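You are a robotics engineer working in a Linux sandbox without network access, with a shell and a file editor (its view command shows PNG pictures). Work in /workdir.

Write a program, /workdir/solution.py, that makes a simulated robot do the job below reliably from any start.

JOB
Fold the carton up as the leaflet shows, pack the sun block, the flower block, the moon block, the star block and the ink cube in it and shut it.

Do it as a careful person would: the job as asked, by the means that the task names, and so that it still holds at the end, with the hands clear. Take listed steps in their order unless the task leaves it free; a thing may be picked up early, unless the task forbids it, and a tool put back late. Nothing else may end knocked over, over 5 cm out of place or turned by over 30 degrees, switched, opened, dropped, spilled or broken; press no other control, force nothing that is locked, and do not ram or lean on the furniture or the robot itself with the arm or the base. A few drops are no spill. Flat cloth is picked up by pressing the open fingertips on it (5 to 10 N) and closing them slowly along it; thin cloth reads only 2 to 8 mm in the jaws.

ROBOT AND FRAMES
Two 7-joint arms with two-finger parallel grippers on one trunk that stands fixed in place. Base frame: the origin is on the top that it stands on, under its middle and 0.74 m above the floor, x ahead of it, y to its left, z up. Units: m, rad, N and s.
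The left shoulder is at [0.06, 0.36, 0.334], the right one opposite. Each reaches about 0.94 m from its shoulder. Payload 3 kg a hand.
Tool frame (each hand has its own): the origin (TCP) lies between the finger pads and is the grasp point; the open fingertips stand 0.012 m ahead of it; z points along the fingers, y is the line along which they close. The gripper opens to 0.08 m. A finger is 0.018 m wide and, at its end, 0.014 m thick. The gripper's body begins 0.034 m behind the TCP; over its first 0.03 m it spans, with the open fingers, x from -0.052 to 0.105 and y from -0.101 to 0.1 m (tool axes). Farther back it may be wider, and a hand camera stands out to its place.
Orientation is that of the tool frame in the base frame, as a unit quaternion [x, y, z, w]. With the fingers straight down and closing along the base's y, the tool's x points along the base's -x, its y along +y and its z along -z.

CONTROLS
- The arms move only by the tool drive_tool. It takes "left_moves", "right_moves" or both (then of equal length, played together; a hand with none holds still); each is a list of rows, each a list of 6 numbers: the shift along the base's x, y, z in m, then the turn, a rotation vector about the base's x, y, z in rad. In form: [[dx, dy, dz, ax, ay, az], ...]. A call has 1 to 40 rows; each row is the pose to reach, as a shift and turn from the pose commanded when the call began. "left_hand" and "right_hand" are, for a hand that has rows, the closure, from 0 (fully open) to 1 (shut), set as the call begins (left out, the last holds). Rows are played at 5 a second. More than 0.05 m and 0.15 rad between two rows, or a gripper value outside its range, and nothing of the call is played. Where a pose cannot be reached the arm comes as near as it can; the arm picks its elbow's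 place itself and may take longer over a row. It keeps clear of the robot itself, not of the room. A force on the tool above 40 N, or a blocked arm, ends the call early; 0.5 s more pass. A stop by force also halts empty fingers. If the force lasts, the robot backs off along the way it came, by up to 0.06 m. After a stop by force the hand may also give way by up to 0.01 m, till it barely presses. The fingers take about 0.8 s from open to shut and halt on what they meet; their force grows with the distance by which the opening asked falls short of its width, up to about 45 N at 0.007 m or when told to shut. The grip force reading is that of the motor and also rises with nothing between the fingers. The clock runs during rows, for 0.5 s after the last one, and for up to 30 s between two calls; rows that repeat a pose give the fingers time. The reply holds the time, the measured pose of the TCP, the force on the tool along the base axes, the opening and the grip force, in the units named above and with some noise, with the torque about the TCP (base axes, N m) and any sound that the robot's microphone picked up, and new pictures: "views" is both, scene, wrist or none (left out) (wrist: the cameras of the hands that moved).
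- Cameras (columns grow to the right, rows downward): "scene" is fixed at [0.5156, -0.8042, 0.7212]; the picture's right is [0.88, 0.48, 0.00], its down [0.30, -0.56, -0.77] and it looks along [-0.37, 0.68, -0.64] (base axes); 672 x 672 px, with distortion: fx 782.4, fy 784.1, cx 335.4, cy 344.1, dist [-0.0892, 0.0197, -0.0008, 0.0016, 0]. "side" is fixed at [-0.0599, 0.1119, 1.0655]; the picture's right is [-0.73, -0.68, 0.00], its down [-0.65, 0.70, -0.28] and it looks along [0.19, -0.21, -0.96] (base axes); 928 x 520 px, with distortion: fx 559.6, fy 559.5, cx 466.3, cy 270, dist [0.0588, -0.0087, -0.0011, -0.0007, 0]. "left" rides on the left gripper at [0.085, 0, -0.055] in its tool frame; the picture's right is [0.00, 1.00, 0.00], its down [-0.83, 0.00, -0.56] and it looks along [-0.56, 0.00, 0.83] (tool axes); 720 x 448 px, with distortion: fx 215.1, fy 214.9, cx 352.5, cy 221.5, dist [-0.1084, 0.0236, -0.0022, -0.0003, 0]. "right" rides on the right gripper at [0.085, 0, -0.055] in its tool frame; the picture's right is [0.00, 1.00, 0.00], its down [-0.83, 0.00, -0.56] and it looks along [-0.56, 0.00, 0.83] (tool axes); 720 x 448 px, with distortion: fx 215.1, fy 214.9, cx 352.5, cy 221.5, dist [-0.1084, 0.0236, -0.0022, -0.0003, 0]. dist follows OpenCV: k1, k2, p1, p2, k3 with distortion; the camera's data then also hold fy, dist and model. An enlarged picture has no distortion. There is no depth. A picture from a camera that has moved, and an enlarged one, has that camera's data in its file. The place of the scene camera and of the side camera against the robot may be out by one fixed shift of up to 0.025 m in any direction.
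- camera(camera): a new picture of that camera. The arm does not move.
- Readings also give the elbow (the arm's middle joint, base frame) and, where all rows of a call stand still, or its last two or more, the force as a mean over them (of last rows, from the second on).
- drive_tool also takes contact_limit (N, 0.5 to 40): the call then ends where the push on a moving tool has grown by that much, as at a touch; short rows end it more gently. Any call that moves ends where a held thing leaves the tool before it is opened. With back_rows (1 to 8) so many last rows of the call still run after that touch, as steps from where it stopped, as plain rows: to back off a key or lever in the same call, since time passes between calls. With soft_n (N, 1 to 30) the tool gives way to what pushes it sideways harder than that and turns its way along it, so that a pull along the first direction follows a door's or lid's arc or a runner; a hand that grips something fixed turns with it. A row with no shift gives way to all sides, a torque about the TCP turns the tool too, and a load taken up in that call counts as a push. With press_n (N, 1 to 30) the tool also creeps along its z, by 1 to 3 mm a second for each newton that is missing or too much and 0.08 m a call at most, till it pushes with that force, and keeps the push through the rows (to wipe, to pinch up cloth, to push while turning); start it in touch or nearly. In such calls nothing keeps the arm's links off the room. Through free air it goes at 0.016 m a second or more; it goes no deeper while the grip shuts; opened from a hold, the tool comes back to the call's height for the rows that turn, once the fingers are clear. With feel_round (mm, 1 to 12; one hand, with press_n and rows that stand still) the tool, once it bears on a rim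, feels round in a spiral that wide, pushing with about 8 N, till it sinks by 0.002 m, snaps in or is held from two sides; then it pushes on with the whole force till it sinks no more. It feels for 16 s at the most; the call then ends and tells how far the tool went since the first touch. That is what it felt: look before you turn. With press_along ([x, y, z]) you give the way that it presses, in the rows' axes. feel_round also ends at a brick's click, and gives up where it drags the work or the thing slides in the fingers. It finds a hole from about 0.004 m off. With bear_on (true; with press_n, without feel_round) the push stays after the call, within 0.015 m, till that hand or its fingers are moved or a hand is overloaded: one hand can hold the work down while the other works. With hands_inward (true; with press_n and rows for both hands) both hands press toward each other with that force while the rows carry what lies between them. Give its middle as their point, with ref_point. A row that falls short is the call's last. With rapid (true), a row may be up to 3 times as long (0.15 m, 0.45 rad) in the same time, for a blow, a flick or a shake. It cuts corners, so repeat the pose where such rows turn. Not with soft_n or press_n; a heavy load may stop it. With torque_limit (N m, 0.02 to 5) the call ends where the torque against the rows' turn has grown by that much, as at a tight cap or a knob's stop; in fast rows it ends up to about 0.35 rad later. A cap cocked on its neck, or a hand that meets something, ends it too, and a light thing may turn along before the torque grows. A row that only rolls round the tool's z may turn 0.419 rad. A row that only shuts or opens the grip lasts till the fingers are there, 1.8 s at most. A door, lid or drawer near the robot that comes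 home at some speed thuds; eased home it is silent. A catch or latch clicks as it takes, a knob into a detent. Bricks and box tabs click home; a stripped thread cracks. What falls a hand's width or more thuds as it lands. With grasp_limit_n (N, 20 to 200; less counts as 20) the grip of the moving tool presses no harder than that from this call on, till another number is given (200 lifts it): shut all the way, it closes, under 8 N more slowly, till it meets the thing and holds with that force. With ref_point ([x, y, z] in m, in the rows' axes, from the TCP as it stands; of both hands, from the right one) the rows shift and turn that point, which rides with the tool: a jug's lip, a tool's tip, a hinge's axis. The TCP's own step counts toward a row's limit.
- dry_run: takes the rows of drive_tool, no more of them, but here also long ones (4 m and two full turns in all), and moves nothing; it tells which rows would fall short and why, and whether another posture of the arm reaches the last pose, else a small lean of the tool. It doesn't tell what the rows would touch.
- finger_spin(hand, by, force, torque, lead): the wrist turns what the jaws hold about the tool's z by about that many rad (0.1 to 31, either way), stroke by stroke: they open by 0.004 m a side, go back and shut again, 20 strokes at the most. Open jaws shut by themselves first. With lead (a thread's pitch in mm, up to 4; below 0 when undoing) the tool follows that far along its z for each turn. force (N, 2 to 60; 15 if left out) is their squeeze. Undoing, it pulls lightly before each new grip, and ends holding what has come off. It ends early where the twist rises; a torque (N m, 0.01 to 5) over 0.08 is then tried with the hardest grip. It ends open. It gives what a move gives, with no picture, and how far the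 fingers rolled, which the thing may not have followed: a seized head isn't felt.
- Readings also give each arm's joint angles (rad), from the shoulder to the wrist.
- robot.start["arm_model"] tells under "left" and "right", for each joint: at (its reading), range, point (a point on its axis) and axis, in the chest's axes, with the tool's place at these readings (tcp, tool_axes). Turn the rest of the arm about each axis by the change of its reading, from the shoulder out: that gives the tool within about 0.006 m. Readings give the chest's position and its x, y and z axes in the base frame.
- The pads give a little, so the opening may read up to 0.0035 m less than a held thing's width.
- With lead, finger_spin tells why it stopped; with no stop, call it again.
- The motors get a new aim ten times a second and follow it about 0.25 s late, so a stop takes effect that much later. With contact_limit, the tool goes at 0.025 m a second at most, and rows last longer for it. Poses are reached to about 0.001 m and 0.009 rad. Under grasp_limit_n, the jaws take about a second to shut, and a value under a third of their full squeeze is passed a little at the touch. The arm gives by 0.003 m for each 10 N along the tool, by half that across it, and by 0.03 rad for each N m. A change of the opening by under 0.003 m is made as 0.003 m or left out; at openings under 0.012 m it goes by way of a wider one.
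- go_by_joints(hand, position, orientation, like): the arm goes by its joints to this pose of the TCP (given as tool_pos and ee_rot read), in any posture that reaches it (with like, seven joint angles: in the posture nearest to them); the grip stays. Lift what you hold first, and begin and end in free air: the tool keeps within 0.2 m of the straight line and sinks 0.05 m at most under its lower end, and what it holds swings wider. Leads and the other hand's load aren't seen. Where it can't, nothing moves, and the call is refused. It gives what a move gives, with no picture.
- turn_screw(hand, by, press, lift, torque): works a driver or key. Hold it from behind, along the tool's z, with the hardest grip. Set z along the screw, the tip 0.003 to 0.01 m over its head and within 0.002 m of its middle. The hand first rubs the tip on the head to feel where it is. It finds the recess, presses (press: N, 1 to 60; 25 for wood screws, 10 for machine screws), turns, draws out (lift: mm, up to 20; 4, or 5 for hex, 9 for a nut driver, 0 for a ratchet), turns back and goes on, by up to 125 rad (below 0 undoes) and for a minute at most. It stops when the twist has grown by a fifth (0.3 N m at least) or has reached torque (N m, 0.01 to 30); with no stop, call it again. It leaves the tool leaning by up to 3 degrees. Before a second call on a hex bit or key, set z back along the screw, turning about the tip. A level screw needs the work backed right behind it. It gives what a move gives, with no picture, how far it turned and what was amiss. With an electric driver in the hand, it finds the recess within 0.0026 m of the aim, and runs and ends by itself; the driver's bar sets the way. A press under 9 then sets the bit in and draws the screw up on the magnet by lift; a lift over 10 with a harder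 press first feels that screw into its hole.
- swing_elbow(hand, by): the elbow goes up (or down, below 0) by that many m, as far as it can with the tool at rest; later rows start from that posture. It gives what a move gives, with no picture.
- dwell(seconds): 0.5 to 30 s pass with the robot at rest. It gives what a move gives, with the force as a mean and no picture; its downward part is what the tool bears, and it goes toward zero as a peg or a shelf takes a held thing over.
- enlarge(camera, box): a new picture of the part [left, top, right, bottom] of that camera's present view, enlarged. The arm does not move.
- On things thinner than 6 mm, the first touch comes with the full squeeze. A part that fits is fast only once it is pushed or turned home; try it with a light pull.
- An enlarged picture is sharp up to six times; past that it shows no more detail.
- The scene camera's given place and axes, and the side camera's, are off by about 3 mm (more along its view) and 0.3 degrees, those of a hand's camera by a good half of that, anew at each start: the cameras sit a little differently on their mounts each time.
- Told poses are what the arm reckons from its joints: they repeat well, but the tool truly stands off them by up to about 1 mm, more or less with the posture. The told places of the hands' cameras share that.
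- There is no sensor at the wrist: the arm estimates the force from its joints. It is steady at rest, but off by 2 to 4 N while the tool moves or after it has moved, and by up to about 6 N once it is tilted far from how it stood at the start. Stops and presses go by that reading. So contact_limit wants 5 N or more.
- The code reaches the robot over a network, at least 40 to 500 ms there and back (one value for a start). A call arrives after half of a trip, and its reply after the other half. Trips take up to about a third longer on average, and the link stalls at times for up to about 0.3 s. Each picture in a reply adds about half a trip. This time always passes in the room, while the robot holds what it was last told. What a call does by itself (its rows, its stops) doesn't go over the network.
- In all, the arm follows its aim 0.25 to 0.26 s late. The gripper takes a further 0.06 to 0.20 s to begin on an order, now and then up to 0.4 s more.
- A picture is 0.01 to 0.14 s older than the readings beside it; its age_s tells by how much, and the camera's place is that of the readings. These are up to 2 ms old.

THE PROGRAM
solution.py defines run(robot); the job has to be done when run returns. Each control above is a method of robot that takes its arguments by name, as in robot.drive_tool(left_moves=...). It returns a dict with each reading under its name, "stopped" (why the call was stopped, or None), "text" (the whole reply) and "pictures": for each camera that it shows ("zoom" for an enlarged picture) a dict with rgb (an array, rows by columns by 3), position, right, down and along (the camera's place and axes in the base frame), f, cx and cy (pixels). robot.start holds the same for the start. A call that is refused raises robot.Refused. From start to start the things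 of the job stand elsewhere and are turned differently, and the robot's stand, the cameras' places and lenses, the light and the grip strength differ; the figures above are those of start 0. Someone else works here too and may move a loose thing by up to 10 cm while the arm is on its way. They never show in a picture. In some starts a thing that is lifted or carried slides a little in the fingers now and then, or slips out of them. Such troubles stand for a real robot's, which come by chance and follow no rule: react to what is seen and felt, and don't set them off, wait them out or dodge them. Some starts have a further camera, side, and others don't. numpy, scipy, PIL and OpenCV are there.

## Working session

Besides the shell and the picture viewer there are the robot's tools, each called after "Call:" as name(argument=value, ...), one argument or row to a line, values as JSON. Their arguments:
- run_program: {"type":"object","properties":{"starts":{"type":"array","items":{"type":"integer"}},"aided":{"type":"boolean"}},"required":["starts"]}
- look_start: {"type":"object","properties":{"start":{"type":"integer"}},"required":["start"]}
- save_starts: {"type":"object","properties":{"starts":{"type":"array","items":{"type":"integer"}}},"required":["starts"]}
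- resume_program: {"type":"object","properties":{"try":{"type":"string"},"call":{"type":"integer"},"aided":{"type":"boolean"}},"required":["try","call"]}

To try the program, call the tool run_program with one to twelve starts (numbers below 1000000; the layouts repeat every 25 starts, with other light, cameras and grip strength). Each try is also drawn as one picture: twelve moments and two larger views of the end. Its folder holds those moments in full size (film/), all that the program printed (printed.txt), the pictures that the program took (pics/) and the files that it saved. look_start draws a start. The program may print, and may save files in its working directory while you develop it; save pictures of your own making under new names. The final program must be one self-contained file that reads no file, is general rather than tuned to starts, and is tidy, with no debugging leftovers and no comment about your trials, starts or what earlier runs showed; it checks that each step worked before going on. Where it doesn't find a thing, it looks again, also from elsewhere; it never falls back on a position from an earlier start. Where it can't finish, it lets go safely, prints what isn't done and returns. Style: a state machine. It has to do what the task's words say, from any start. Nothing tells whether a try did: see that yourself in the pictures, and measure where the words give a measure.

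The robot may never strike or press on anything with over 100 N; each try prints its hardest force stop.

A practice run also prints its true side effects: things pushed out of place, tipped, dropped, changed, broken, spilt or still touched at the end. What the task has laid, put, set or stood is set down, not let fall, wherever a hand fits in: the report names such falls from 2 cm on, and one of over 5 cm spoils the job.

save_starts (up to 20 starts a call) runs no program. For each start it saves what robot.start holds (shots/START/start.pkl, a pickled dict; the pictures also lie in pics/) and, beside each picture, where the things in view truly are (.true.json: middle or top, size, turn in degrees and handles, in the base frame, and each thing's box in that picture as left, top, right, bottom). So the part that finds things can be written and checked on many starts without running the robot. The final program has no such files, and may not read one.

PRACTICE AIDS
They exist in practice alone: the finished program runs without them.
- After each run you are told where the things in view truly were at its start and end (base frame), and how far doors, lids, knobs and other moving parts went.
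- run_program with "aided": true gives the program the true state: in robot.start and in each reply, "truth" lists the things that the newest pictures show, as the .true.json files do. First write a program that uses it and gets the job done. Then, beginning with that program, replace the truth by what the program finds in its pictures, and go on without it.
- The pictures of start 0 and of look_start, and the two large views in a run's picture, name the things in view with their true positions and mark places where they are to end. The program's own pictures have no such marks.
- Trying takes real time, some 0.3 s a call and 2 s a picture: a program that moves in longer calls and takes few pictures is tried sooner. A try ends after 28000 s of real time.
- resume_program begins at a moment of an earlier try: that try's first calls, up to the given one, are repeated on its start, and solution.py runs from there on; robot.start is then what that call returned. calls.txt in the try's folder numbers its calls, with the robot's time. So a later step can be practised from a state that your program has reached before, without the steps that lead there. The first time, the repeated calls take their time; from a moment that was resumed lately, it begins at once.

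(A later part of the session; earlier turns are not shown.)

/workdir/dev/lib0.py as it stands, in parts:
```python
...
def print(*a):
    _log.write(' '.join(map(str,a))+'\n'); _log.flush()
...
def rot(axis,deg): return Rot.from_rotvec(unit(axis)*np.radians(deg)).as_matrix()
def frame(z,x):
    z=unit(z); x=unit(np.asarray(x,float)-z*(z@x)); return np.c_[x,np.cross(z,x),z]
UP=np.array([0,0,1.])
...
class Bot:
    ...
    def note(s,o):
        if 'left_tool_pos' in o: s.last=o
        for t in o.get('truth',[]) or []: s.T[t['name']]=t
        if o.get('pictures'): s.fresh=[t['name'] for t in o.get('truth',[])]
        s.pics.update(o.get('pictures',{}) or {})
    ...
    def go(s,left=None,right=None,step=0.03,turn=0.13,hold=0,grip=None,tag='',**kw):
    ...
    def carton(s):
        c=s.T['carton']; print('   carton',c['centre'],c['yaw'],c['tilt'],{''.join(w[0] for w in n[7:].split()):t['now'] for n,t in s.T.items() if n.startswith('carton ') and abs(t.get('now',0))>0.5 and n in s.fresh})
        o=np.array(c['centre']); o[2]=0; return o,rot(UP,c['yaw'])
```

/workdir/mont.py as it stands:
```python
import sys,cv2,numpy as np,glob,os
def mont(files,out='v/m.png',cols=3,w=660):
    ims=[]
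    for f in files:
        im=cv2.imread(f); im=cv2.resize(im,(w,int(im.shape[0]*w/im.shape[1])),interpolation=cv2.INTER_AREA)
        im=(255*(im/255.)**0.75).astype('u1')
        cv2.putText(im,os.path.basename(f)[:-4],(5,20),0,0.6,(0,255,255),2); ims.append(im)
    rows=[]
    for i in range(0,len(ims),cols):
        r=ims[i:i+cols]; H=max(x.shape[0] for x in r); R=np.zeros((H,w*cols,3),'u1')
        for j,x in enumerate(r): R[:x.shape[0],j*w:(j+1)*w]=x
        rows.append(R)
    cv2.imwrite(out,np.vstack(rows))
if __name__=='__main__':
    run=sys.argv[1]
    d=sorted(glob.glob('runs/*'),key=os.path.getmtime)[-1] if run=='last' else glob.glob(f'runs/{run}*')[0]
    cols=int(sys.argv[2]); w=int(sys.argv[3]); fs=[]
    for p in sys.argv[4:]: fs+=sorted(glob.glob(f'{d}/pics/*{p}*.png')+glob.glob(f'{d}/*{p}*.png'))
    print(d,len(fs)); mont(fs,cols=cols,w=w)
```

```bash
cd /workdir; cat $(ls -dt runs/*|head -1)/log.txt | cut -c1-200|tail -n +8; python3 mont.py last 3 560 _left
```

```text
   l p=[ 0.152  -0.1181  0.0207] err=[-0.4 -0.5  0.2] 0.2deg F=[0.7, -0.2, 1.0] op=0.0801 g=0.1 q=[ 0.74  0.58  0.53  2.34 -0.83  0.42  0.68]
[down] #5 t=10.4 
   l p=[ 0.153  -0.1174  0.0149] err=[0.6 0.2 2.4] 0.1deg F=[1.6, 3.3, 9.7] op=0.0799 g=0.0 q=[ 0.76  0.59  0.51  2.33 -0.86  0.41  0.7 ]
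[pinch] #6 t=11.9 
   l p=[ 0.1525 -0.1181  0.015 ] err=[ 0.1 -0.5  2.5] 0.4deg F=[1.2, 2.6, 9.4] op=0.0722 g=1.6 q=[ 0.76  0.59  0.51  2.33 -0.86  0.41  0.7 ]
   carton [0.245, -0.094, 0.002] -165.0 0 {}
   ft [-0.11, 0.04, 0.11]
15 0.06889999999999999 0.036096719410794224 8.709230579477092
[15] #7 t=13.5 
   l p=[ 0.1549 -0.117   0.0225] err=[-0.8 -0.3  1.7] 0.4deg F=[-2.4, -0.5, 5.4] op=0.0689 g=0.1 q=[ 0.55  0.64  0.66  2.36 -0.71  0.36  0.48]
   carton [0.246, -0.094, 0.002] -165.0 0 {'rs': 1.0}
   ft [0.07, -0.22, 0.08]
30 0.06579999999999998 0.035023931176216806 17.69107808075732
[30] #8 t=14.9 
   l p=[ 0.1591 -0.1159  0.029 ] err=[-0.6 -0.2  1.7] 0.5deg F=[-0.6, 2.4, 4.8] op=0.0658 g=0.1 q=[ 0.35  0.73  0.8   2.37 -0.61  0.37  0.3 ]
   carton [0.246, -0.094, 0.002] -165.0 0 {'rs': 1.0}
   ft [-0.01, -0.23, 0.17]
45 0.062338183979016554 0.03490644524698691 26.69536465772532
[45] #9 t=16.4 
   l p=[ 0.1646 -0.1145  0.0345] err=[-0.9 -0.4  2. ] 0.5deg F=[-3.1, -0.7, 5.6] op=0.062 g=0.1 q=[ 0.18  0.84  0.92  2.36 -0.53  0.42  0.15]
   carton [0.245, -0.094, 0.002] -165.0 0 {'rs': 1.0}
   ft [0.05, -0.21, -0.11]
55 0.059238183979016555 0.03470753857434836 32.85134199595154
[55] #10 t=17.7 
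   l p=[ 0.1693 -0.1132  0.0372] err=[-0.7 -0.3  2. ] 0.2deg F=[-1.3, 1.1, 6.4] op=0.0585 g=0.0 q=[ 0.07  0.94  0.97  2.34 -0.49  0.47  0.05]
   carton [0.245, -0.094, 0.002] -165.0 0 {'rs': 1.0}
   ft [-0.06, -0.05, 0.11]
[open] #11 t=20.4 
   l p=[ 0.1674 -0.1142  0.0416] err=[-2.6 -1.3  6.4] 0.7deg F=[-5.3, -0.4, 12.0] op=0.0788 g=0.0 q=[ 0.08  0.92  0.98  2.35 -0.49  0.47  0.06]
   carton [0.252, -0.093, 0.002] -165.0 0 {'rs': 1.0}
   ft [-0.08, -0.24, 0.09]
runs/010_start20 8
```

View /workdir/v/m.png

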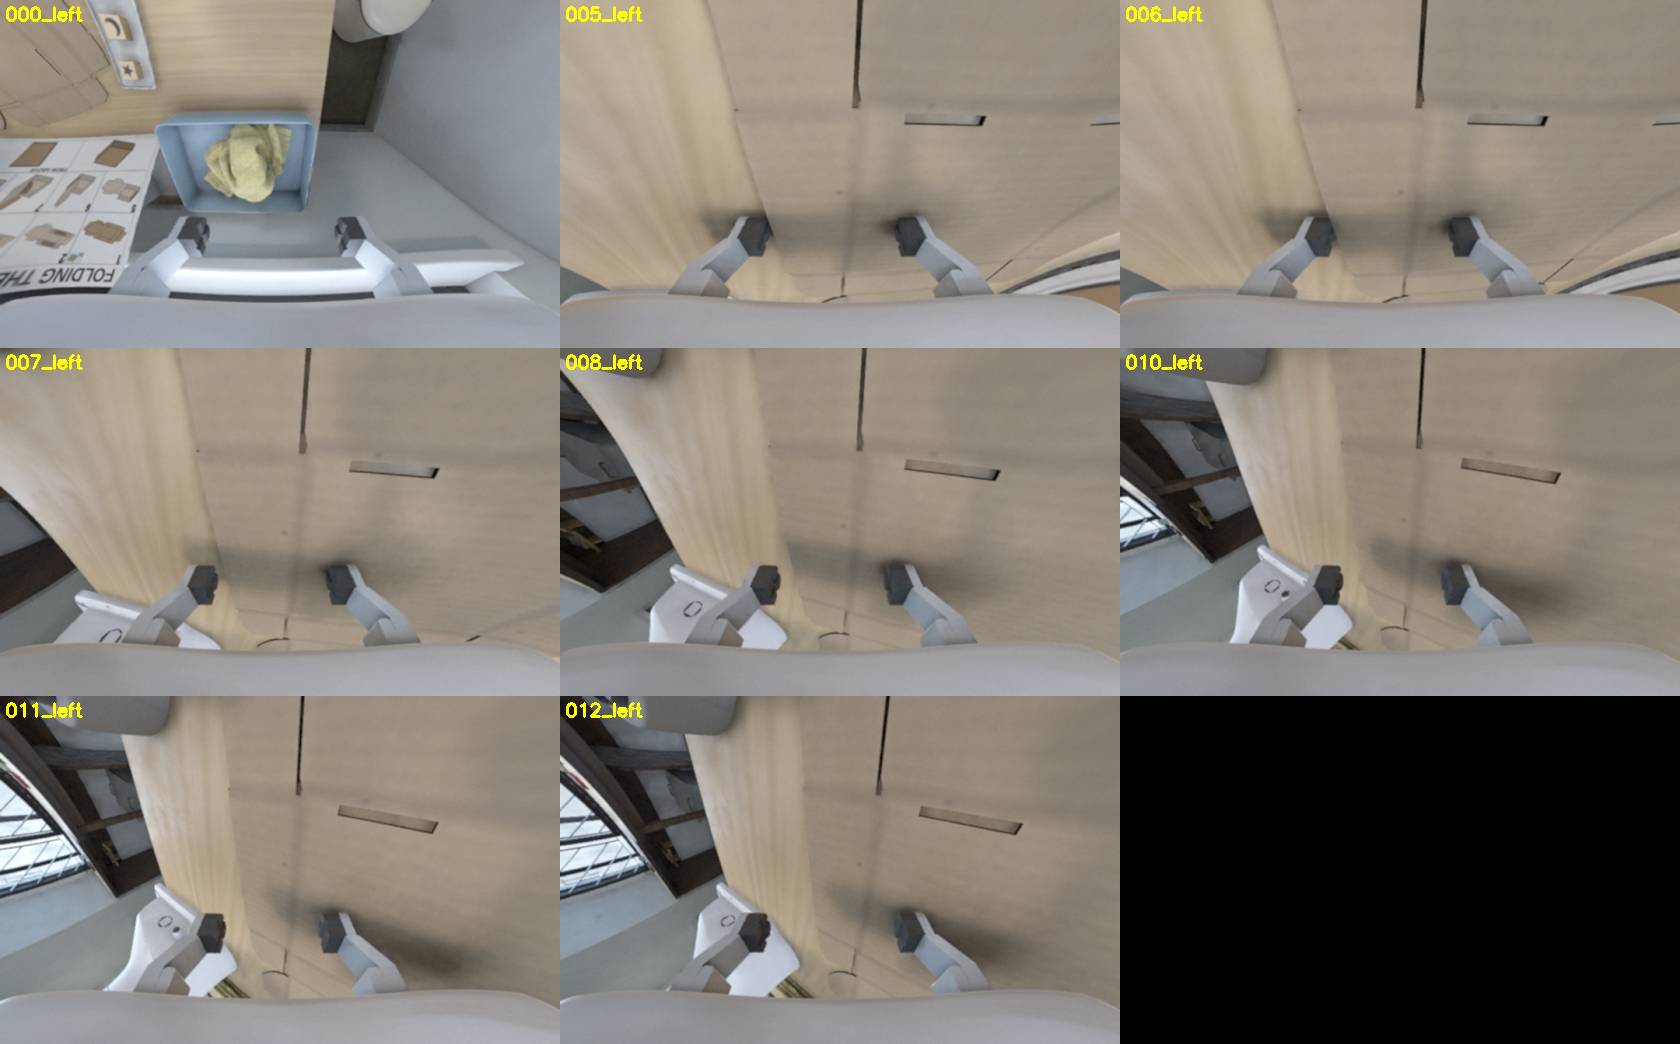

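```bash
cd /workdir/dev; cat ../runs/010_start20/calls.txt | head -5; cat > e3.py <<'E'
def run(robot):
    b=Bot(robot)
    o=np.array([0.2443,-0.093,0]); C=rot(UP,-165)
    W=lambda u,v,z: o+C@np.array([u,v,z])
    n=C[:,0]; t=-C[:,1]; H=W(0.0818,0,0.003); TIP=0.0126
    def pose(a,al,w,press):
        "A's lower corner a inside the hinge"
        c,s=np.cos(np.radians(al)),np.sin(np.radians(al))
        e=n*c+UP*s; z=n*s-UP*c
        p=H-n*a-UP*press+e*(w/2+(0.014 if al>0 else 0))-z*TIP+(n*0.014 if al<=0 else 0)
        return p,frame(z,t)
    def rep(): 
        b.note(robot.enlarge(camera='left',box=[200,215,440,364])); b.carton(); print('   ft',b.last['left_ft_torque'])
    b.note(robot.enlarge(camera='left',box=[180,262,320,349]))
    p,R=pose(0.041,-1.0,0.08,0.003)
    b.go(left=(p,R),hold=2,tag='down')
    w=0.068
    b.go(left=(p,R),hold=2,grip={'left':1-w/0.08},tag='pinch'); rep()
    a=0.035
    for al in [1,3,6,9,13,17]:
        w-=0.0031; a-=0.0015
        b.go(left=pose(a,al,w,0.003),turn=0.02,grip={'left':1-w/0.08},hold=1,tag=str(al)); rep()
    b.go(left=(b.cmd['left'][0]+n*0.01+UP*0.01,b.cmd['left'][1]),grip={'left':0},hold=3,tag='open'); rep()
E
cat lib0.py e3.py > ../solution.py
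```

```text
1 1.4 s drive_tool
2 4.8 s drive_tool
3 9.2 s drive_tool
4 10.4 s drive_tool
5 11.9 s drive_tool
```

Call:
resume_program(
  try="010_start20",
  call=3,
  aided=true,
)

```text
start 20: the program ran to its end; ended at 24 s after 18 calls; force stops 0; side effects: none; picture: runs/011_start20/film.png
truly, at the start (base frame, m): carton middle [0.244, -0.093, 0.002], turned -165.0 degrees; sun block middle [0.041, 0.163, 0.014], turned -95.0 degrees; carton inside top [0.245, -0.095, 0.003], turned -165.0 degrees; flower block middle [0.102, 0.158, 0.014], turned -95.0 degrees; moon block middle [0.223, 0.149, 0.014], turned -95.0 degrees; star block middle [0.284, 0.144, 0.014], turned -95.0 degrees; ink cube middle [0.162, 0.153, 0.014], turned -95.0 degrees; box folding leaflet middle [0.515, -0.046, 0.133], turned -88.0 degrees; yellow t-shirt middle [0.481, 0.35, 0.036], its own corners (two of the hem, then the upper outer ends) [[0.402, 0.345, 0.005], [0.474, 0.353, 0.005], [0.53, 0.251, 0.005], [0.426, 0.426, 0.005]], the middle of its top edge [0.565, 0.327, 0.009], 20% lying open; blue basket middle [0.478, 0.34, 0.04], turned -90.0 degrees; carton left side middle [0.347, -0.066, 0.002], turned to -0.0 degrees (shut 90.0, open 0.0); carton left front ear middle [0.322, 0.028, 0.002], turned to -0.0 degrees (shut 90.0, open 0.0); carton left back ear middle [0.371, -0.159, 0.002], turned to 0.0 degrees (shut 90.0, open 0.0); order tray middle [0.162, 0.153, 0.005], turned -5.0 degrees
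truly, at the end (base frame, m): carton middle [0.25, -0.092, 0.002], turned -165.0 degrees; carton inside top [0.251, -0.094, 0.003], turned -165.0 degrees; flower block middle [0.102, 0.158, 0.014], turned -95.0 degrees; moon block middle [0.223, 0.149, 0.014], turned -95.0 degrees; star block middle [0.284, 0.144, 0.014], turned -95.0 degrees; ink cube middle [0.162, 0.153, 0.014], turned -95.0 degrees; carton right side middle [0.147, -0.119, 0.002], turned to 1.3 degrees (shut 90.0, open 0.0); carton right back ear middle [0.172, -0.212, 0.002], turned to 0.1 degrees (shut 90.0, open 0.0); carton right front ear middle [0.123, -0.025, 0.002], turned to 0.0 degrees (shut 90.0, open 0.0); carton front wall middle [0.226, 0.001, 0.002], turned to 0.0 degrees (shut 90.0, open 0.0); carton back wall middle [0.274, -0.185, 0.002], turned to 0.0 degrees (shut 90.0, open 0.0); carton wall top middle [0.219, 0.028, 0.002], turned to 0.0 degrees (shut 90.0, open 0.0); carton inner wall middle [0.212, 0.055, 0.002], turned to 0.0 degrees (shut 90.0, open 0.0); carton right lid wing middle [0.206, -0.3, 0.002], turned to 0.0 degrees (shut 90.0, open 0.0); carton left side middle [0.353, -0.066, 0.002], turned to 0.1 degrees (shut 90.0, open 0.0); carton lid middle [0.297, -0.274, 0.002], turned to -0.0 degrees (shut 90.0, open 0.0)
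truly, parts that move: carton left side turns from 90 (shut) to 0 (open) degrees: -0 at the start, -0 to 0.1 on the way, 0.1 at the end; carton left front ear turns from 90 (shut) to 0 (open) degrees: -0 at the start, -0 to -0 on the way, -0 at the end; carton left back ear turns from 90 (shut) to 0 (open) degrees: 0 at the start, 0 to 0 on the way, 0 at the end; carton inner wall turns from 90 (shut) to 0 (open) degrees: 0 at the start, 0 to 0 on the way, 0 at the end; carton wall top turns from 90 (shut) to 0 (open) degrees: -0 at the start, -0 to -0 on the way, 0 at the end; carton front wall turns from 90 (shut) to 0 (open) degrees: -0 at the start, -0 to 0.1 on the way, 0 at the end; carton left lid wing turns from 90 (shut) to 0 (open) degrees: 0 at the start, 0 to 0 on the way, 0 at the end; carton right side turns from 90 (shut) to 0 (open) degrees: -0 at the start, -0 to 1.3 on the way, 1.3 at the end
```

```bash
cd /workdir; cat $(ls -dt runs/*|head -1)/log.txt | cut -c1-130; python3 mont.py last 3 600 zoom
```

```text
[down] #3 t=10.6 
   l p=[ 0.153  -0.1177  0.0148] err=[ 0.5 -0.1  2.9] 0.7deg F=[-0.3, 3.2, 11.3] op=0.0801 g=0.0 q=[ 0.76  0.59  0.51  2.33 -0.86 
[pinch] #4 t=12.1 
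   l p=[ 0.1527 -0.1175  0.0149] err=[0.2 0.1 3. ] 0.9deg F=[-0.9, 3.7, 10.9] op=0.0682 g=1.2 q=[ 0.76  0.59  0.51  2.33 -0.86  0.
   carton [0.247, -0.093, 0.002] -165.0 0 {}
   ft [-0.06, -0.2, 0.16]
[1] #6 t=13.6 
   l p=[ 0.153  -0.1176  0.0162] err=[ 0.  -0.1  2.8] 1.1deg F=[-2.1, 1.3, 9.3] op=0.0653 g=0.3 q=[ 0.73  0.6   0.53  2.34 -0.84  
   carton [0.248, -0.093, 0.002] -165.0 0 {'rs': 1.0}
   ft [0.04, -0.17, 0.08]
[3] #8 t=15.0 
   l p=[ 0.1537 -0.1177  0.0174] err=[ 0.2 -0.4  2.5] 0.7deg F=[-1.9, 1.4, 8.9] op=0.0612 g=0.0 q=[ 0.68  0.61  0.56  2.34 -0.8   
   carton [0.25, -0.092, 0.002] -165.0 0 {'rs': 1.3}
   ft [0.03, -0.2, 0.2]
[6] #10 t=16.6 
   l p=[ 0.155  -0.1172  0.0193] err=[ 0.6 -0.1  2.2] 0.8deg F=[-1.0, 0.4, 9.0] op=0.0579 g=0.0 q=[ 0.62  0.62  0.61  2.35 -0.76  
   carton [0.249, -0.092, 0.002] -165.0 0 {'rs': 1.3}
   ft [0.14, -0.39, -0.04]
[9] #12 t=18.2 
   l p=[ 0.1563 -0.1169  0.0212] err=[ 1.  -0.1  2.2] 1.0deg F=[1.5, 0.6, 6.8] op=0.055 g=0.4 q=[ 0.55  0.64  0.65  2.36 -0.73  0.
   carton [0.249, -0.093, 0.002] -165.0 0 {'rs': 1.3}
   ft [0.08, -0.28, 0.12]
[13] #14 t=20.1 
   l p=[ 0.1577 -0.1166  0.0237] err=[ 1.  -0.1  2.4] 1.1deg F=[1.5, 0.6, 7.7] op=0.0519 g=0.1 q=[ 0.46  0.68  0.72  2.36 -0.68  0
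   carton [0.247, -0.093, 0.002] -165.0 0 {'rs': 1.3}
   ft [0.06, -0.28, 0.11]
[17] #16 t=21.9 
   l p=[ 0.1591 -0.1163  0.0257] err=[ 0.9 -0.2  2.3] 0.7deg F=[1.3, -0.4, 7.3] op=0.0486 g=0.0 q=[ 0.37  0.72  0.78  2.37 -0.64  
   carton [0.246, -0.093, 0.002] -165.0 0 {'rs': 1.3}
   ft [0.04, -0.09, 0.11]
[open] #18 t=23.5 
   l p=[ 0.1494 -0.1182  0.0327] err=[ 0.8  0.5 -0.7] 0.4deg F=[0.6, -0.1, -2.1] op=0.0796 g=0.0 q=[ 0.37  0.71  0.81  2.38 -0.62 
   carton [0.25, -0.092, 0.002] -165.0 0 {'rs': 1.3}
   ft [0.08, 0.18, 0.02]
runs/011_start20 9
```

View /workdir/v/m.png

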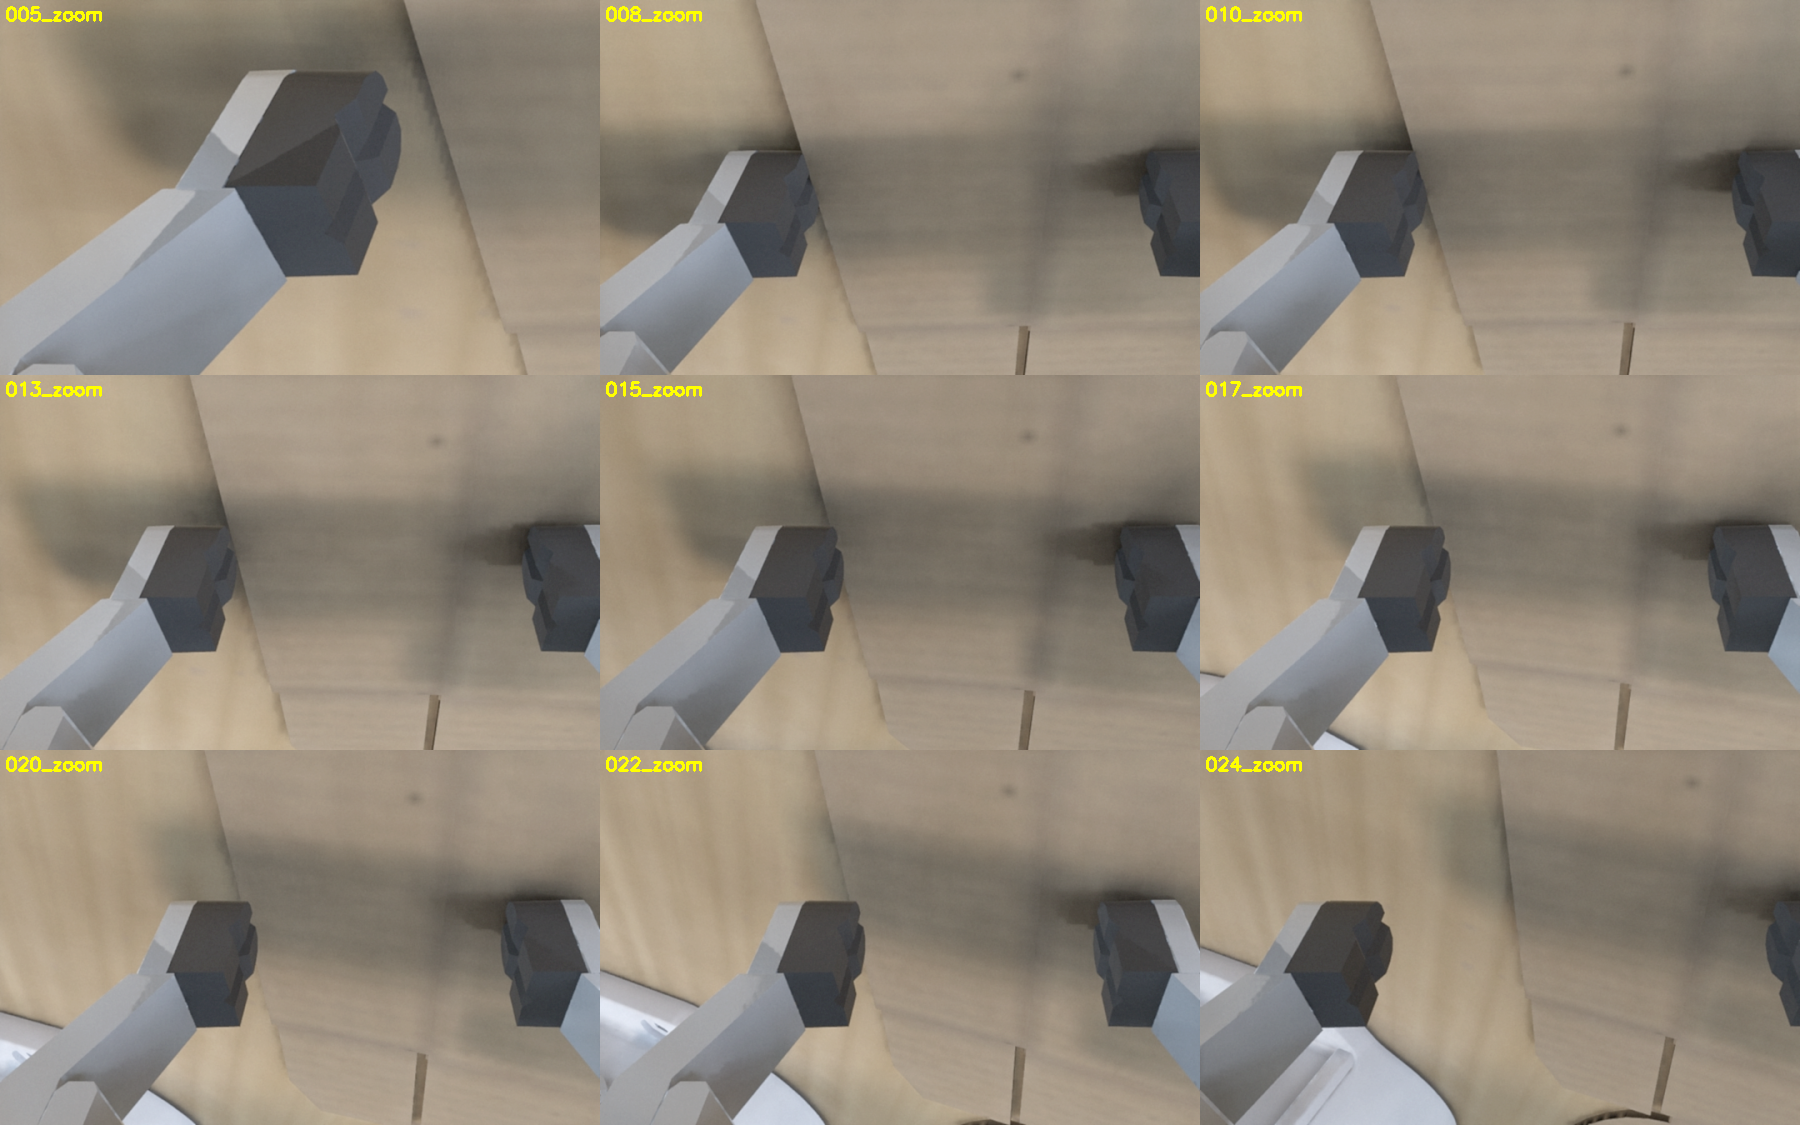

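```bash
cd /workdir/dev; cat > e3.py <<'E'
def run(robot):
    b=Bot(robot)
    o=np.array([0.2443,-0.093,0]); C=rot(UP,-165)
    W=lambda u,v,z: o+C@np.array([u,v,z])
    n=C[:,0]; t=-C[:,1]; H=W(0.0818,0,0.003); TIP=0.0126
    def pose(a,al,w,press):
        "A's outer corner a inside the hinge"
        c,s=np.cos(np.radians(al)),np.sin(np.radians(al))
        e=n*c+UP*s; z=n*s-UP*c
        p=H-n*a-UP*press+e*(w/2+(0.014 if al>0 else 0))-z*TIP+(n*0.014 if al<=0 else 0)
        return p,frame(z,t)
    def rep(): 
        b.note(robot.enlarge(camera='left',box=[200,215,440,364])); b.carton(); print('   ft',b.last['left_ft_torque'])
    p,R=pose(0.041,-1.2,0.08,0.004)
    b.go(left=(p,R),hold=2,tag='down')
    w=0.070
    b.go(left=(p,R),grip={'left':1-w/0.08},tag='pinch')
    a=0.036
    b.go(left=[pose(a+0.002,-1.2,w,0.004),pose(a+0.004,-1.2,w,0.004)]+[pose(a+0.004+0.0015*k,-1.2+k,w,0.004) for k in range(1,9)],tag='lift'); rep()
    a+=0.016; al=6.8
    for k in range(4):
        w-=0.0031; a-=0.0015
        b.go(left=[pose(a+0.001*j,al+1.2*j,w,0.004) for j in range(1,6)],grip={'left':1-w/0.08},tag=str(al)); rep()
        a+=0.005; al+=6
    b.go(left=(b.cmd['left'][0]+n*0.02+UP*0.01,b.cmd['left'][1]),step=0.005,hold=1,tag='open'); rep()
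E
cat lib0.py e3.py > ../solution.py
```

```text
(no output)
```

Call:
resume_program(
  try="010_start20",
  call=3,
  aided=true,
)

```text
start 20: the program ran to its end; ended at 24 s after 14 calls; force stops 1, the hardest at 40 N; side effects: none; picture: runs/012_start20/film.png
truly, at the start (base frame, m): carton middle [0.244, -0.093, 0.002], turned -165.0 degrees; sun block middle [0.041, 0.163, 0.014], turned -95.0 degrees; carton inside top [0.245, -0.095, 0.003], turned -165.0 degrees; flower block middle [0.102, 0.158, 0.014], turned -95.0 degrees; moon block middle [0.223, 0.149, 0.014], turned -95.0 degrees; star block middle [0.284, 0.144, 0.014], turned -95.0 degrees; ink cube middle [0.162, 0.153, 0.014], turned -95.0 degrees; box folding leaflet middle [0.515, -0.046, 0.133], turned -88.0 degrees; yellow t-shirt middle [0.481, 0.35, 0.036], its own corners (two of the hem, then the upper outer ends) [[0.402, 0.345, 0.005], [0.474, 0.353, 0.005], [0.53, 0.251, 0.005], [0.426, 0.426, 0.005]], the middle of its top edge [0.565, 0.327, 0.009], 20% lying open; blue basket middle [0.478, 0.34, 0.04], turned -90.0 degrees; carton left side middle [0.347, -0.066, 0.002], turned to -0.0 degrees (shut 90.0, open 0.0); carton left front ear middle [0.322, 0.028, 0.002], turned to -0.0 degrees (shut 90.0, open 0.0); carton left back ear middle [0.371, -0.159, 0.002], turned to 0.0 degrees (shut 90.0, open 0.0); order tray middle [0.162, 0.153, 0.005], turned -5.0 degrees
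truly, at the end (base frame, m): carton middle [0.269, -0.091, 0.002], turned -168.0 degrees; sun block middle [0.041, 0.163, 0.014], turned -95.0 degrees; carton inside top [0.269, -0.092, 0.003], turned -168.0 degrees; flower block middle [0.102, 0.158, 0.014], turned -95.0 degrees; moon block middle [0.223, 0.149, 0.014], turned -95.0 degrees; star block middle [0.284, 0.144, 0.014], turned -95.0 degrees; ink cube middle [0.162, 0.153, 0.014], turned -95.0 degrees; carton right side middle [0.165, -0.113, 0.002], turned to 1.3 degrees (shut 90.0, open 0.0); carton right back ear middle [0.185, -0.207, 0.002], turned to 0.2 degrees (shut 90.0, open 0.0); carton right front ear middle [0.144, -0.018, 0.002], turned to 0.0 degrees (shut 90.0, open 0.0); carton back wall middle [0.289, -0.185, 0.002], turned to 0.0 degrees (shut 90.0, open 0.0); carton front wall middle [0.248, 0.003, 0.002], turned to 0.0 degrees (shut 90.0, open 0.0); carton wall top middle [0.242, 0.031, 0.002], turned to 0.0 degrees (shut 90.0, open 0.0); carton inner wall middle [0.236, 0.057, 0.002], turned to -0.0 degrees (shut 90.0, open 0.0); carton right lid wing middle [0.216, -0.297, 0.002], turned to 0.1 degrees (shut 90.0, open 0.0); carton left side middle [0.372, -0.068, 0.002], turned to 0.1 degrees (shut 90.0, open 0.0)
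truly, parts that move: carton left side turns from 90 (shut) to 0 (open) degrees: -0 at the start, -0 to 0.2 on the way, 0.1 at the end; carton left front ear turns from 90 (shut) to 0 (open) degrees: -0 at the start, -0 to -0 on the way, -0 at the end; carton left back ear turns from 90 (shut) to 0 (open) degrees: 0 at the start, 0 to 0 on the way, 0 at the end; carton inner wall turns from 90 (shut) to 0 (open) degrees: 0 at the start, 0 to 0 on the way, -0 at the end; carton wall top turns from 90 (shut) to 0 (open) degrees: -0 at the start, -0 to -0 on the way, 0 at the end; carton front wall turns from 90 (shut) to 0 (open) degrees: -0 at the start, -0 to 0.1 on the way, 0 at the end; carton left lid wing turns from 90 (shut) to 0 (open) degrees: 0 at the start, 0 to 0 on the way, 0 at the end; carton right side turns from 90 (shut) to 0 (open) degrees: -0 at the start, -0 to 1.3 on the way, 1.3 at the end
```

```bash
cd /workdir; cat $(ls -dt runs/*|head -1)/log.txt | cut -c1-105; python3 mont.py last 3 500 zoom
```

```text
[down] #2 t=10.2 STOP stopped in row 2 (left hand): the force on the tool passed its limit at 40 N (the r
   l p=[ 0.1529 -0.1172  0.0153] err=[0.4 0.4 4.5] 0.5deg F=[-0.5, -0.4, 2.1] op=0.0799 g=0.0 q=[ 0.76  0
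    ['stops so far: 1, the hardest at 40 N']
[pinch] #3 t=11.6 
   l p=[ 0.1532 -0.1177  0.015 ] err=[ 0.7 -0.1  4.2] 0.6deg F=[0.2, 4.4, 12.8] op=0.0702 g=1.4 q=[ 0.76 
    ['stops so far: 1, the hardest at 40 N']
[lift] #4 t=14.2 
   l p=[ 0.1692 -0.1146  0.0208] err=[-0.8 -1.7  3.5] 0.5deg F=[-3.1, -0.9, 7.8] op=0.0693 g=0.0 q=[ 0.56
    ['stops so far: 1, the hardest at 40 N']
   carton [0.26, -0.091, 0.002] -166.0 0 {'rs': 1.3}
   ft [0.03, -0.23, 0.05]
[6.8] #6 t=16.0 
   l p=[ 0.1758 -0.1125  0.025 ] err=[-1.1 -1.4  3.2] 0.5deg F=[-6.0, 0.2, 7.7] op=0.0656 g=0.0 q=[ 0.42 
    ['stops so far: 1, the hardest at 40 N']
   carton [0.263, -0.091, 0.002] -166.0 0 {'rs': 1.3}
   ft [0.09, -0.39, 0.17]
[12.8] #8 t=18.3 
   l p=[ 0.1831 -0.1106  0.0291] err=[-1.1 -1.5  3.4] 0.4deg F=[-4.9, -1.0, 9.0] op=0.064 g=0.0 q=[ 0.28 
    ['stops so far: 1, the hardest at 40 N']
   carton [0.267, -0.09, 0.002] -167.0 0 {'rs': 1.3}
   ft [0.14, -0.34, 0.13]
[18.8] #10 t=20.2 
   l p=[ 0.1912 -0.1081  0.0326] err=[-0.7 -1.1  3.6] 0.5deg F=[-5.3, -1.1, 9.8] op=0.0601 g=0.1 q=[ 0.15
    ['stops so far: 1, the hardest at 40 N']
   carton [0.27, -0.09, 0.002] -167.0 0 {'rs': 1.3}
   ft [0.0, -0.19, 0.04]
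[24.8] #12 t=22.0 
   l p=[ 0.1989 -0.1057  0.0349] err=[-0.9 -0.8  3.2] 0.4deg F=[-3.4, 1.6, 9.5] op=0.0561 g=0.1 q=[ 0.05 
    ['stops so far: 1, the hardest at 40 N']
   carton [0.273, -0.089, 0.002] -168.0 0 {'rs': 1.3}
   ft [-0.02, -0.1, 0.06]
[open] #14 t=24.0 
   l p=[ 0.1803 -0.1101  0.0415] err=[-0.1  0.  -0.2] 0.4deg F=[1.3, 1.6, -0.6] op=0.0572 g=0.1 q=[ 0.07 
    ['stops so far: 1, the hardest at 40 N']
   carton [0.269, -0.091, 0.002] -168.0 0 {'rs': 1.3}
   ft [-0.1, 0.24, 0.12]
runs/012_start20 6
```

View /workdir/v/m.png

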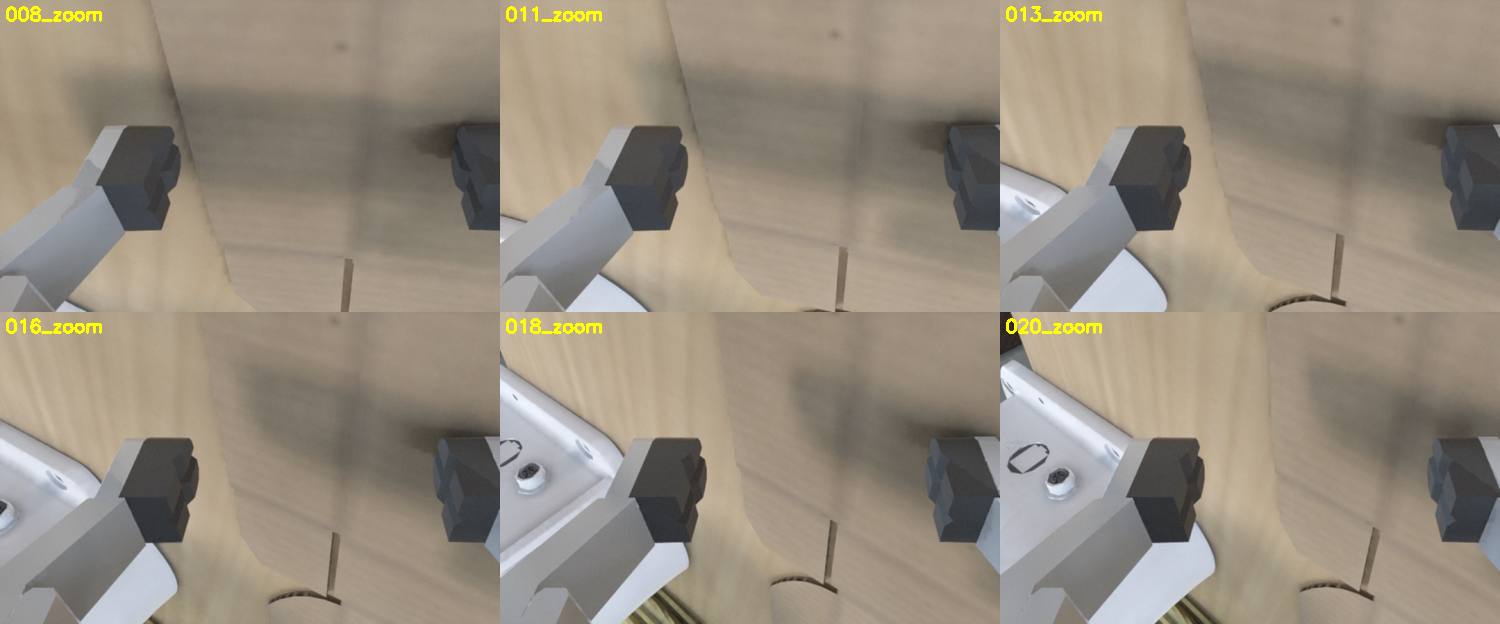

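```bash
cd /workdir/dev; cat > kin.py <<'E'
import numpy as np, cv2
from scipy.spatial.transform import Rotation as Rot
np.set_printoptions(precision=3,suppress=True,linewidth=200)
def unit(v):
    v=np.asarray(v,float); return v/np.linalg.norm(v)
def rot(axis,deg): return Rot.from_rotvec(unit(axis)*np.radians(deg)).as_matrix()
def frame(z,x):
    z=unit(z); x=unit(np.asarray(x,float)-z*(z@x)); return np.c_[x,np.cross(z,x),z]
UP=np.array([0,0,1.])
def down(az,lean=0,lean_az=None):
    a=np.radians(az); R=frame([0,0,-1],[np.cos(a),np.sin(a),0])
    if lean:
        b=np.radians(az if lean_az is None else lean_az); R=rot([-np.sin(b),np.cos(b),0],lean)@R
    return R
DH=[(0,0.333,0),(0,0,-90),(0,0.316,90),(0.0825,0,90),(-0.0825,0.384,-90),(0,0,90),(0.088,0,90)]
LO=np.array([-2.862,-1.728,-2.862,-3.037,-2.862,0.0175,-2.862]); HI=np.array([2.862,1.728,2.862,-0.105,2.862,3.717,2.862])
BASE={'left':np.array([0.06,0.36,0.001]),'right':np.array([0.06,-0.36,0.001])}
def toq(h,j):
    s=-1 if h=='left' else 1
    return np.array([s*j[0],j[1],s*j[2],-j[3],J5*s*j[4],np.pi-j[5],s*j[6]+np.pi/4])
def toj(h,q):
    s=-1 if h=='left' else 1
    return np.array([s*q[0],q[1],s*q[2],-q[3],J5*s*q[4],np.pi-q[5],s*(q[6]-np.pi/4)])
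J5=1
_F=[]
for a,d,al in DH:
    c,s=np.cos(np.radians(al)),np.sin(np.radians(al))
    _F.append(np.array([[1,0,0,a],[0,c,-s,-s*d],[0,s,c,c*d],[0,0,0,1.]]))
_T=np.eye(4); _T[:3,:3]=rot(UP,135); _T[2,3]=0.207
def fk(h,q):
    T=np.eye(4); T[:3,3]=BASE[h]; out=[T]
    for i in range(7):
        c,s=np.cos(q[i]),np.sin(q[i])
        T=T@_F[i]@np.array([[c,-s,0,0],[s,c,0,0],[0,0,1,0],[0,0,0,1.]]); out.append(T)
    out.append(T@_T); return out
def rv(R):
    v=np.array([R[2,1]-R[1,2],R[0,2]-R[2,0],R[1,0]-R[0,1]])/2; s=np.linalg.norm(v); c=(np.trace(R)-1)/2
    return v*np.arctan2(s,c)/s if s>1e-9 else v
def jac(F):
    z=np.array([T[:3,2] for T in F[1:8]]); p=np.array([T[:3,3] for T in F[1:8]])
    return np.r_[np.cross(z,F[8][:3,3]-p).T,z.T]
def ik(h,p,R,q,it=60,lim=True):
    q=q.copy()
    for k in range(it):
        F=fk(h,q); e=np.r_[p-F[8][:3,3],rv(R@F[8][:3,:3].T)]
        if np.linalg.norm(e)<1e-5: return q,True
        J=jac(F); d=J.T@np.linalg.solve(J@J.T+1e-4*np.eye(6),e)
        q=q+d*min(1,0.4/np.abs(d).max())
        if lim: q=np.clip(q,LO,HI)
    return q,np.linalg.norm(e)<1e-3
def cap(a,b,r,r2=None):
    a,b=np.array(a,float),np.array(b,float); n=max(1,int(np.ceil(np.linalg.norm(b-a)/(0.6*r)))); r2=r if r2 is None else r2
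    return [[*(a+(b-a)*k/n),r+(r2-r)*k/n] for k in range(n+1)]
def box(x,y,z,r):
    g=[np.linspace(a+r,b-r,max(1,int(np.ceil((b-a-2*r)/r))+1)) if b-a>2*r else [(a+b)/2] for a,b in (x,y,z)]
    return [[i,j,k,r*1.1] for i in g[0] for j in g[1] for k in g[2]]
SPH=[cap((0,0,0.03),(0,0,0.1),0.072,0.062)+cap((-0.1,0.04,0.03),(-0.1,-0.04,0.03),0.055)+cap((-0.05,0.03,0.04),(-0.05,-0.03,0.04),0.055),
 cap((0,0,-0.17),(0,-0.02,-0.09),0.057)+cap((0,-0.02,-0.09),(0,-0.075,0),0.057)+cap((0,-0.075,0),(0,-0.03,0),0.057),
 cap((0,0,0.03),(0,0,0.075),0.057)+cap((0,0,0.075),(0,-0.09,0.02),0.057)+cap((0,-0.09,0.02),(0,-0.17,0),0.057),
 cap((0,0,-0.11),(0.02,0.01,-0.06),0.057)+cap((0.02,0.01,-0.06),(0.0825,0.056,0),0.057),
 cap((0,0,0.057),(-0.06,0.06,0.015),0.057)+cap((-0.06,0.06,0.015),(-0.0825,0.11,0),0.057)+cap((0,0,0.057),(0,0,0.02),0.057),
 cap((0,0,-0.25),(0,0.01,-0.2),0.057)+cap((0,0.03,-0.18),(0,0.085,-0.09),0.045,0.035)+cap((0,0.085,-0.09),(0,0.08,0),0.035,0.05)+cap((0,0.08,0),(0,0.05,0),0.048),
 cap((0,0,0.008),(0.088,0.01,0),0.05,0.046)+cap((0.088,0.038,0),(0.088,-0.03,0),0.046),
 cap((0,0,0.06),(0,0,0.1),0.045)+cap((0.02,0.02,0.08),(0.045,0.045,0.085),0.026),
 box((-0.022,0.022),(-0.102,0.102),(-0.1,-0.034),0.02)+cap((0,-0.07,-0.1),(0,0.07,-0.1),0.028)+box((-0.052,-0.02),(-0.016,0.016),(-0.085,-0.04),0.016)+[[0.085,0,-0.055,0.022]]+cap((0.085,0,-0.06),(0.03,0,-0.11),0.008)]
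SPH=[np.array(s) for s in SPH]
def fingers(w): return np.array(sum([cap((0,s*(w/2+0.007),0.004),(0,s*(w/2+0.015),-0.034),0.009,0.012) for s in (1,-1)],[]))
def spheres(h,q,w=0.0):
    F=fk(h,q); out=[]
    for i,(T,S) in enumerate(zip(F+[F[8]],SPH+[fingers(w)])): out.append(np.c_[S[:,:3]@T[:3,:3].T+T[:3,3],S[:,3],np.full(len(S),i)])
    return np.vstack(out)
MAST=np.array(cap((0,0,0.02),(0,0,0.06),0.042)+cap((-0.05,0,0.09),(0.035,0,0.09),0.026)+cap((-0.0,0,0.1),(-0.15,0,0.9),0.02))
def dist(A,B):
    D=np.linalg.norm(A[:,None,:3]-B[None,:,:3],axis=2)-A[:,None,3]-B[None,:,3]
    i,j=np.unravel_index(D.argmin(),D.shape); return D[i,j],i,j
def project(c,P):
    d=np.asarray(P)-np.array(c['position']); z=d@np.array(c['along']); x=d@np.array(c['right'])/z; y=d@np.array(c['down'])/z
    if 'dist' in c:
        k1,k2,p1,p2,k3=c['dist']; r2=x*x+y*y; g=1+k1*r2+k2*r2**2+k3*r2**3
        x,y=x*g+2*p1*x*y+p2*(r2+2*x*x), y*g+p1*(r2+2*y*y)+2*p2*x*y
    return c['cx']+c['f']*x, c['cy']+c.get('fy',c['f'])*y, z
E
cat > t1.py <<'E'
import kin; from kin import *
import pickle,json
from scipy.optimize import least_squares
for s5 in (1,-1):
    kin.J5=s5
    for h,j in (('left',[1.22,0.38,0.13,2.46,-0.15,0.32,1.74]),('right',[0.76,0.26,-0.3,2.9,0.75,0.25,-2.11])):
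        T=fk(h,toq(h,j))[8]; print(s5,h,T[:3,3],T[:3,0],T[:3,2])
E
python3 t1.py; echo "want l .1524 -.1071 .0519 az195; r .3154 -.2818 .0165 az 285"
```

```text
1 left [ 0.151 -0.103  0.048] [-0.967 -0.253  0.001] [-0.004  0.012 -1.   ]
1 right [ 0.314 -0.284  0.016] [ 0.243 -0.969 -0.052] [-0.211 -0.001 -0.978]
-1 left [ 0.157 -0.102  0.048] [-0.853 -0.515  0.087] [-0.095 -0.01  -0.995]
-1 right [ 0.293 -0.243  0.012] [ 0.98   0.163 -0.112] [-0.058 -0.301 -0.952]
want l .1524 -.1071 .0519 az195; r .3154 -.2818 .0165 az 285
```

```bash
cd /workdir/dev; cat > t1.py <<'E'
from kin import *
import pickle,json
ims=[]
for s,cam in [(1,'side'),(2,'side'),(11,'side'),(7,'side'),(6,'scene'),(10,'scene')]:
    d=pickle.load(open(f'../shots/{s}/start.pkl','rb')); c=dict(d['pictures'][cam]); im=c['rgb'][:,:,::-1].copy()
    T=json.load(open(f'../shots/{s}/pics/000_{cam}.true.json'))['things']
    # shift by the true boxes
    A=[];B=[]
    for t in T:
        if 'block' in t['name'] or 'cube' in t['name']:
            u,v,z=project(c,t['centre']); bx=t['box']; B.append(((bx[0]+bx[2])/2-u)*z/c['f']*c['right']+((bx[1]+bx[3])/2-v)*z/c['f']*c['down'])
    if B: c['position']=c['position']-np.mean(B,0)
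    for S,col in [(spheres(h,toq(h,d[h+'_joint angles']),0.08),(0,255,0)) for h in ('left','right')]+[(MAST,(0,0,255))]:
        u,v,z=project(c,S[:,:3]); m=np.zeros(im.shape[:2],'u1')
        for a,b,zz,r in zip(u,v,z,S[:,3]):
            if zz>0.15 and abs(a)<3000 and abs(b)<3000: cv2.circle(m,(int(a),int(b)),int(r*c['f']/zz),1,-1)
        cv2.drawContours(im,cv2.findContours(m,cv2.RETR_LIST,cv2.CHAIN_APPROX_NONE)[0],-1,col,1)
    ims.append(cv2.resize(im,(928,520)) if cam=='side' else np.hstack([im[60:580],np.zeros((520,256,3),'u1')]))
cv2.imwrite('../v/m.png',np.vstack([np.hstack(ims[i:i+2]) for i in (0,2,4)]))
E
python3 t1.py
```

```text
(no output)
```

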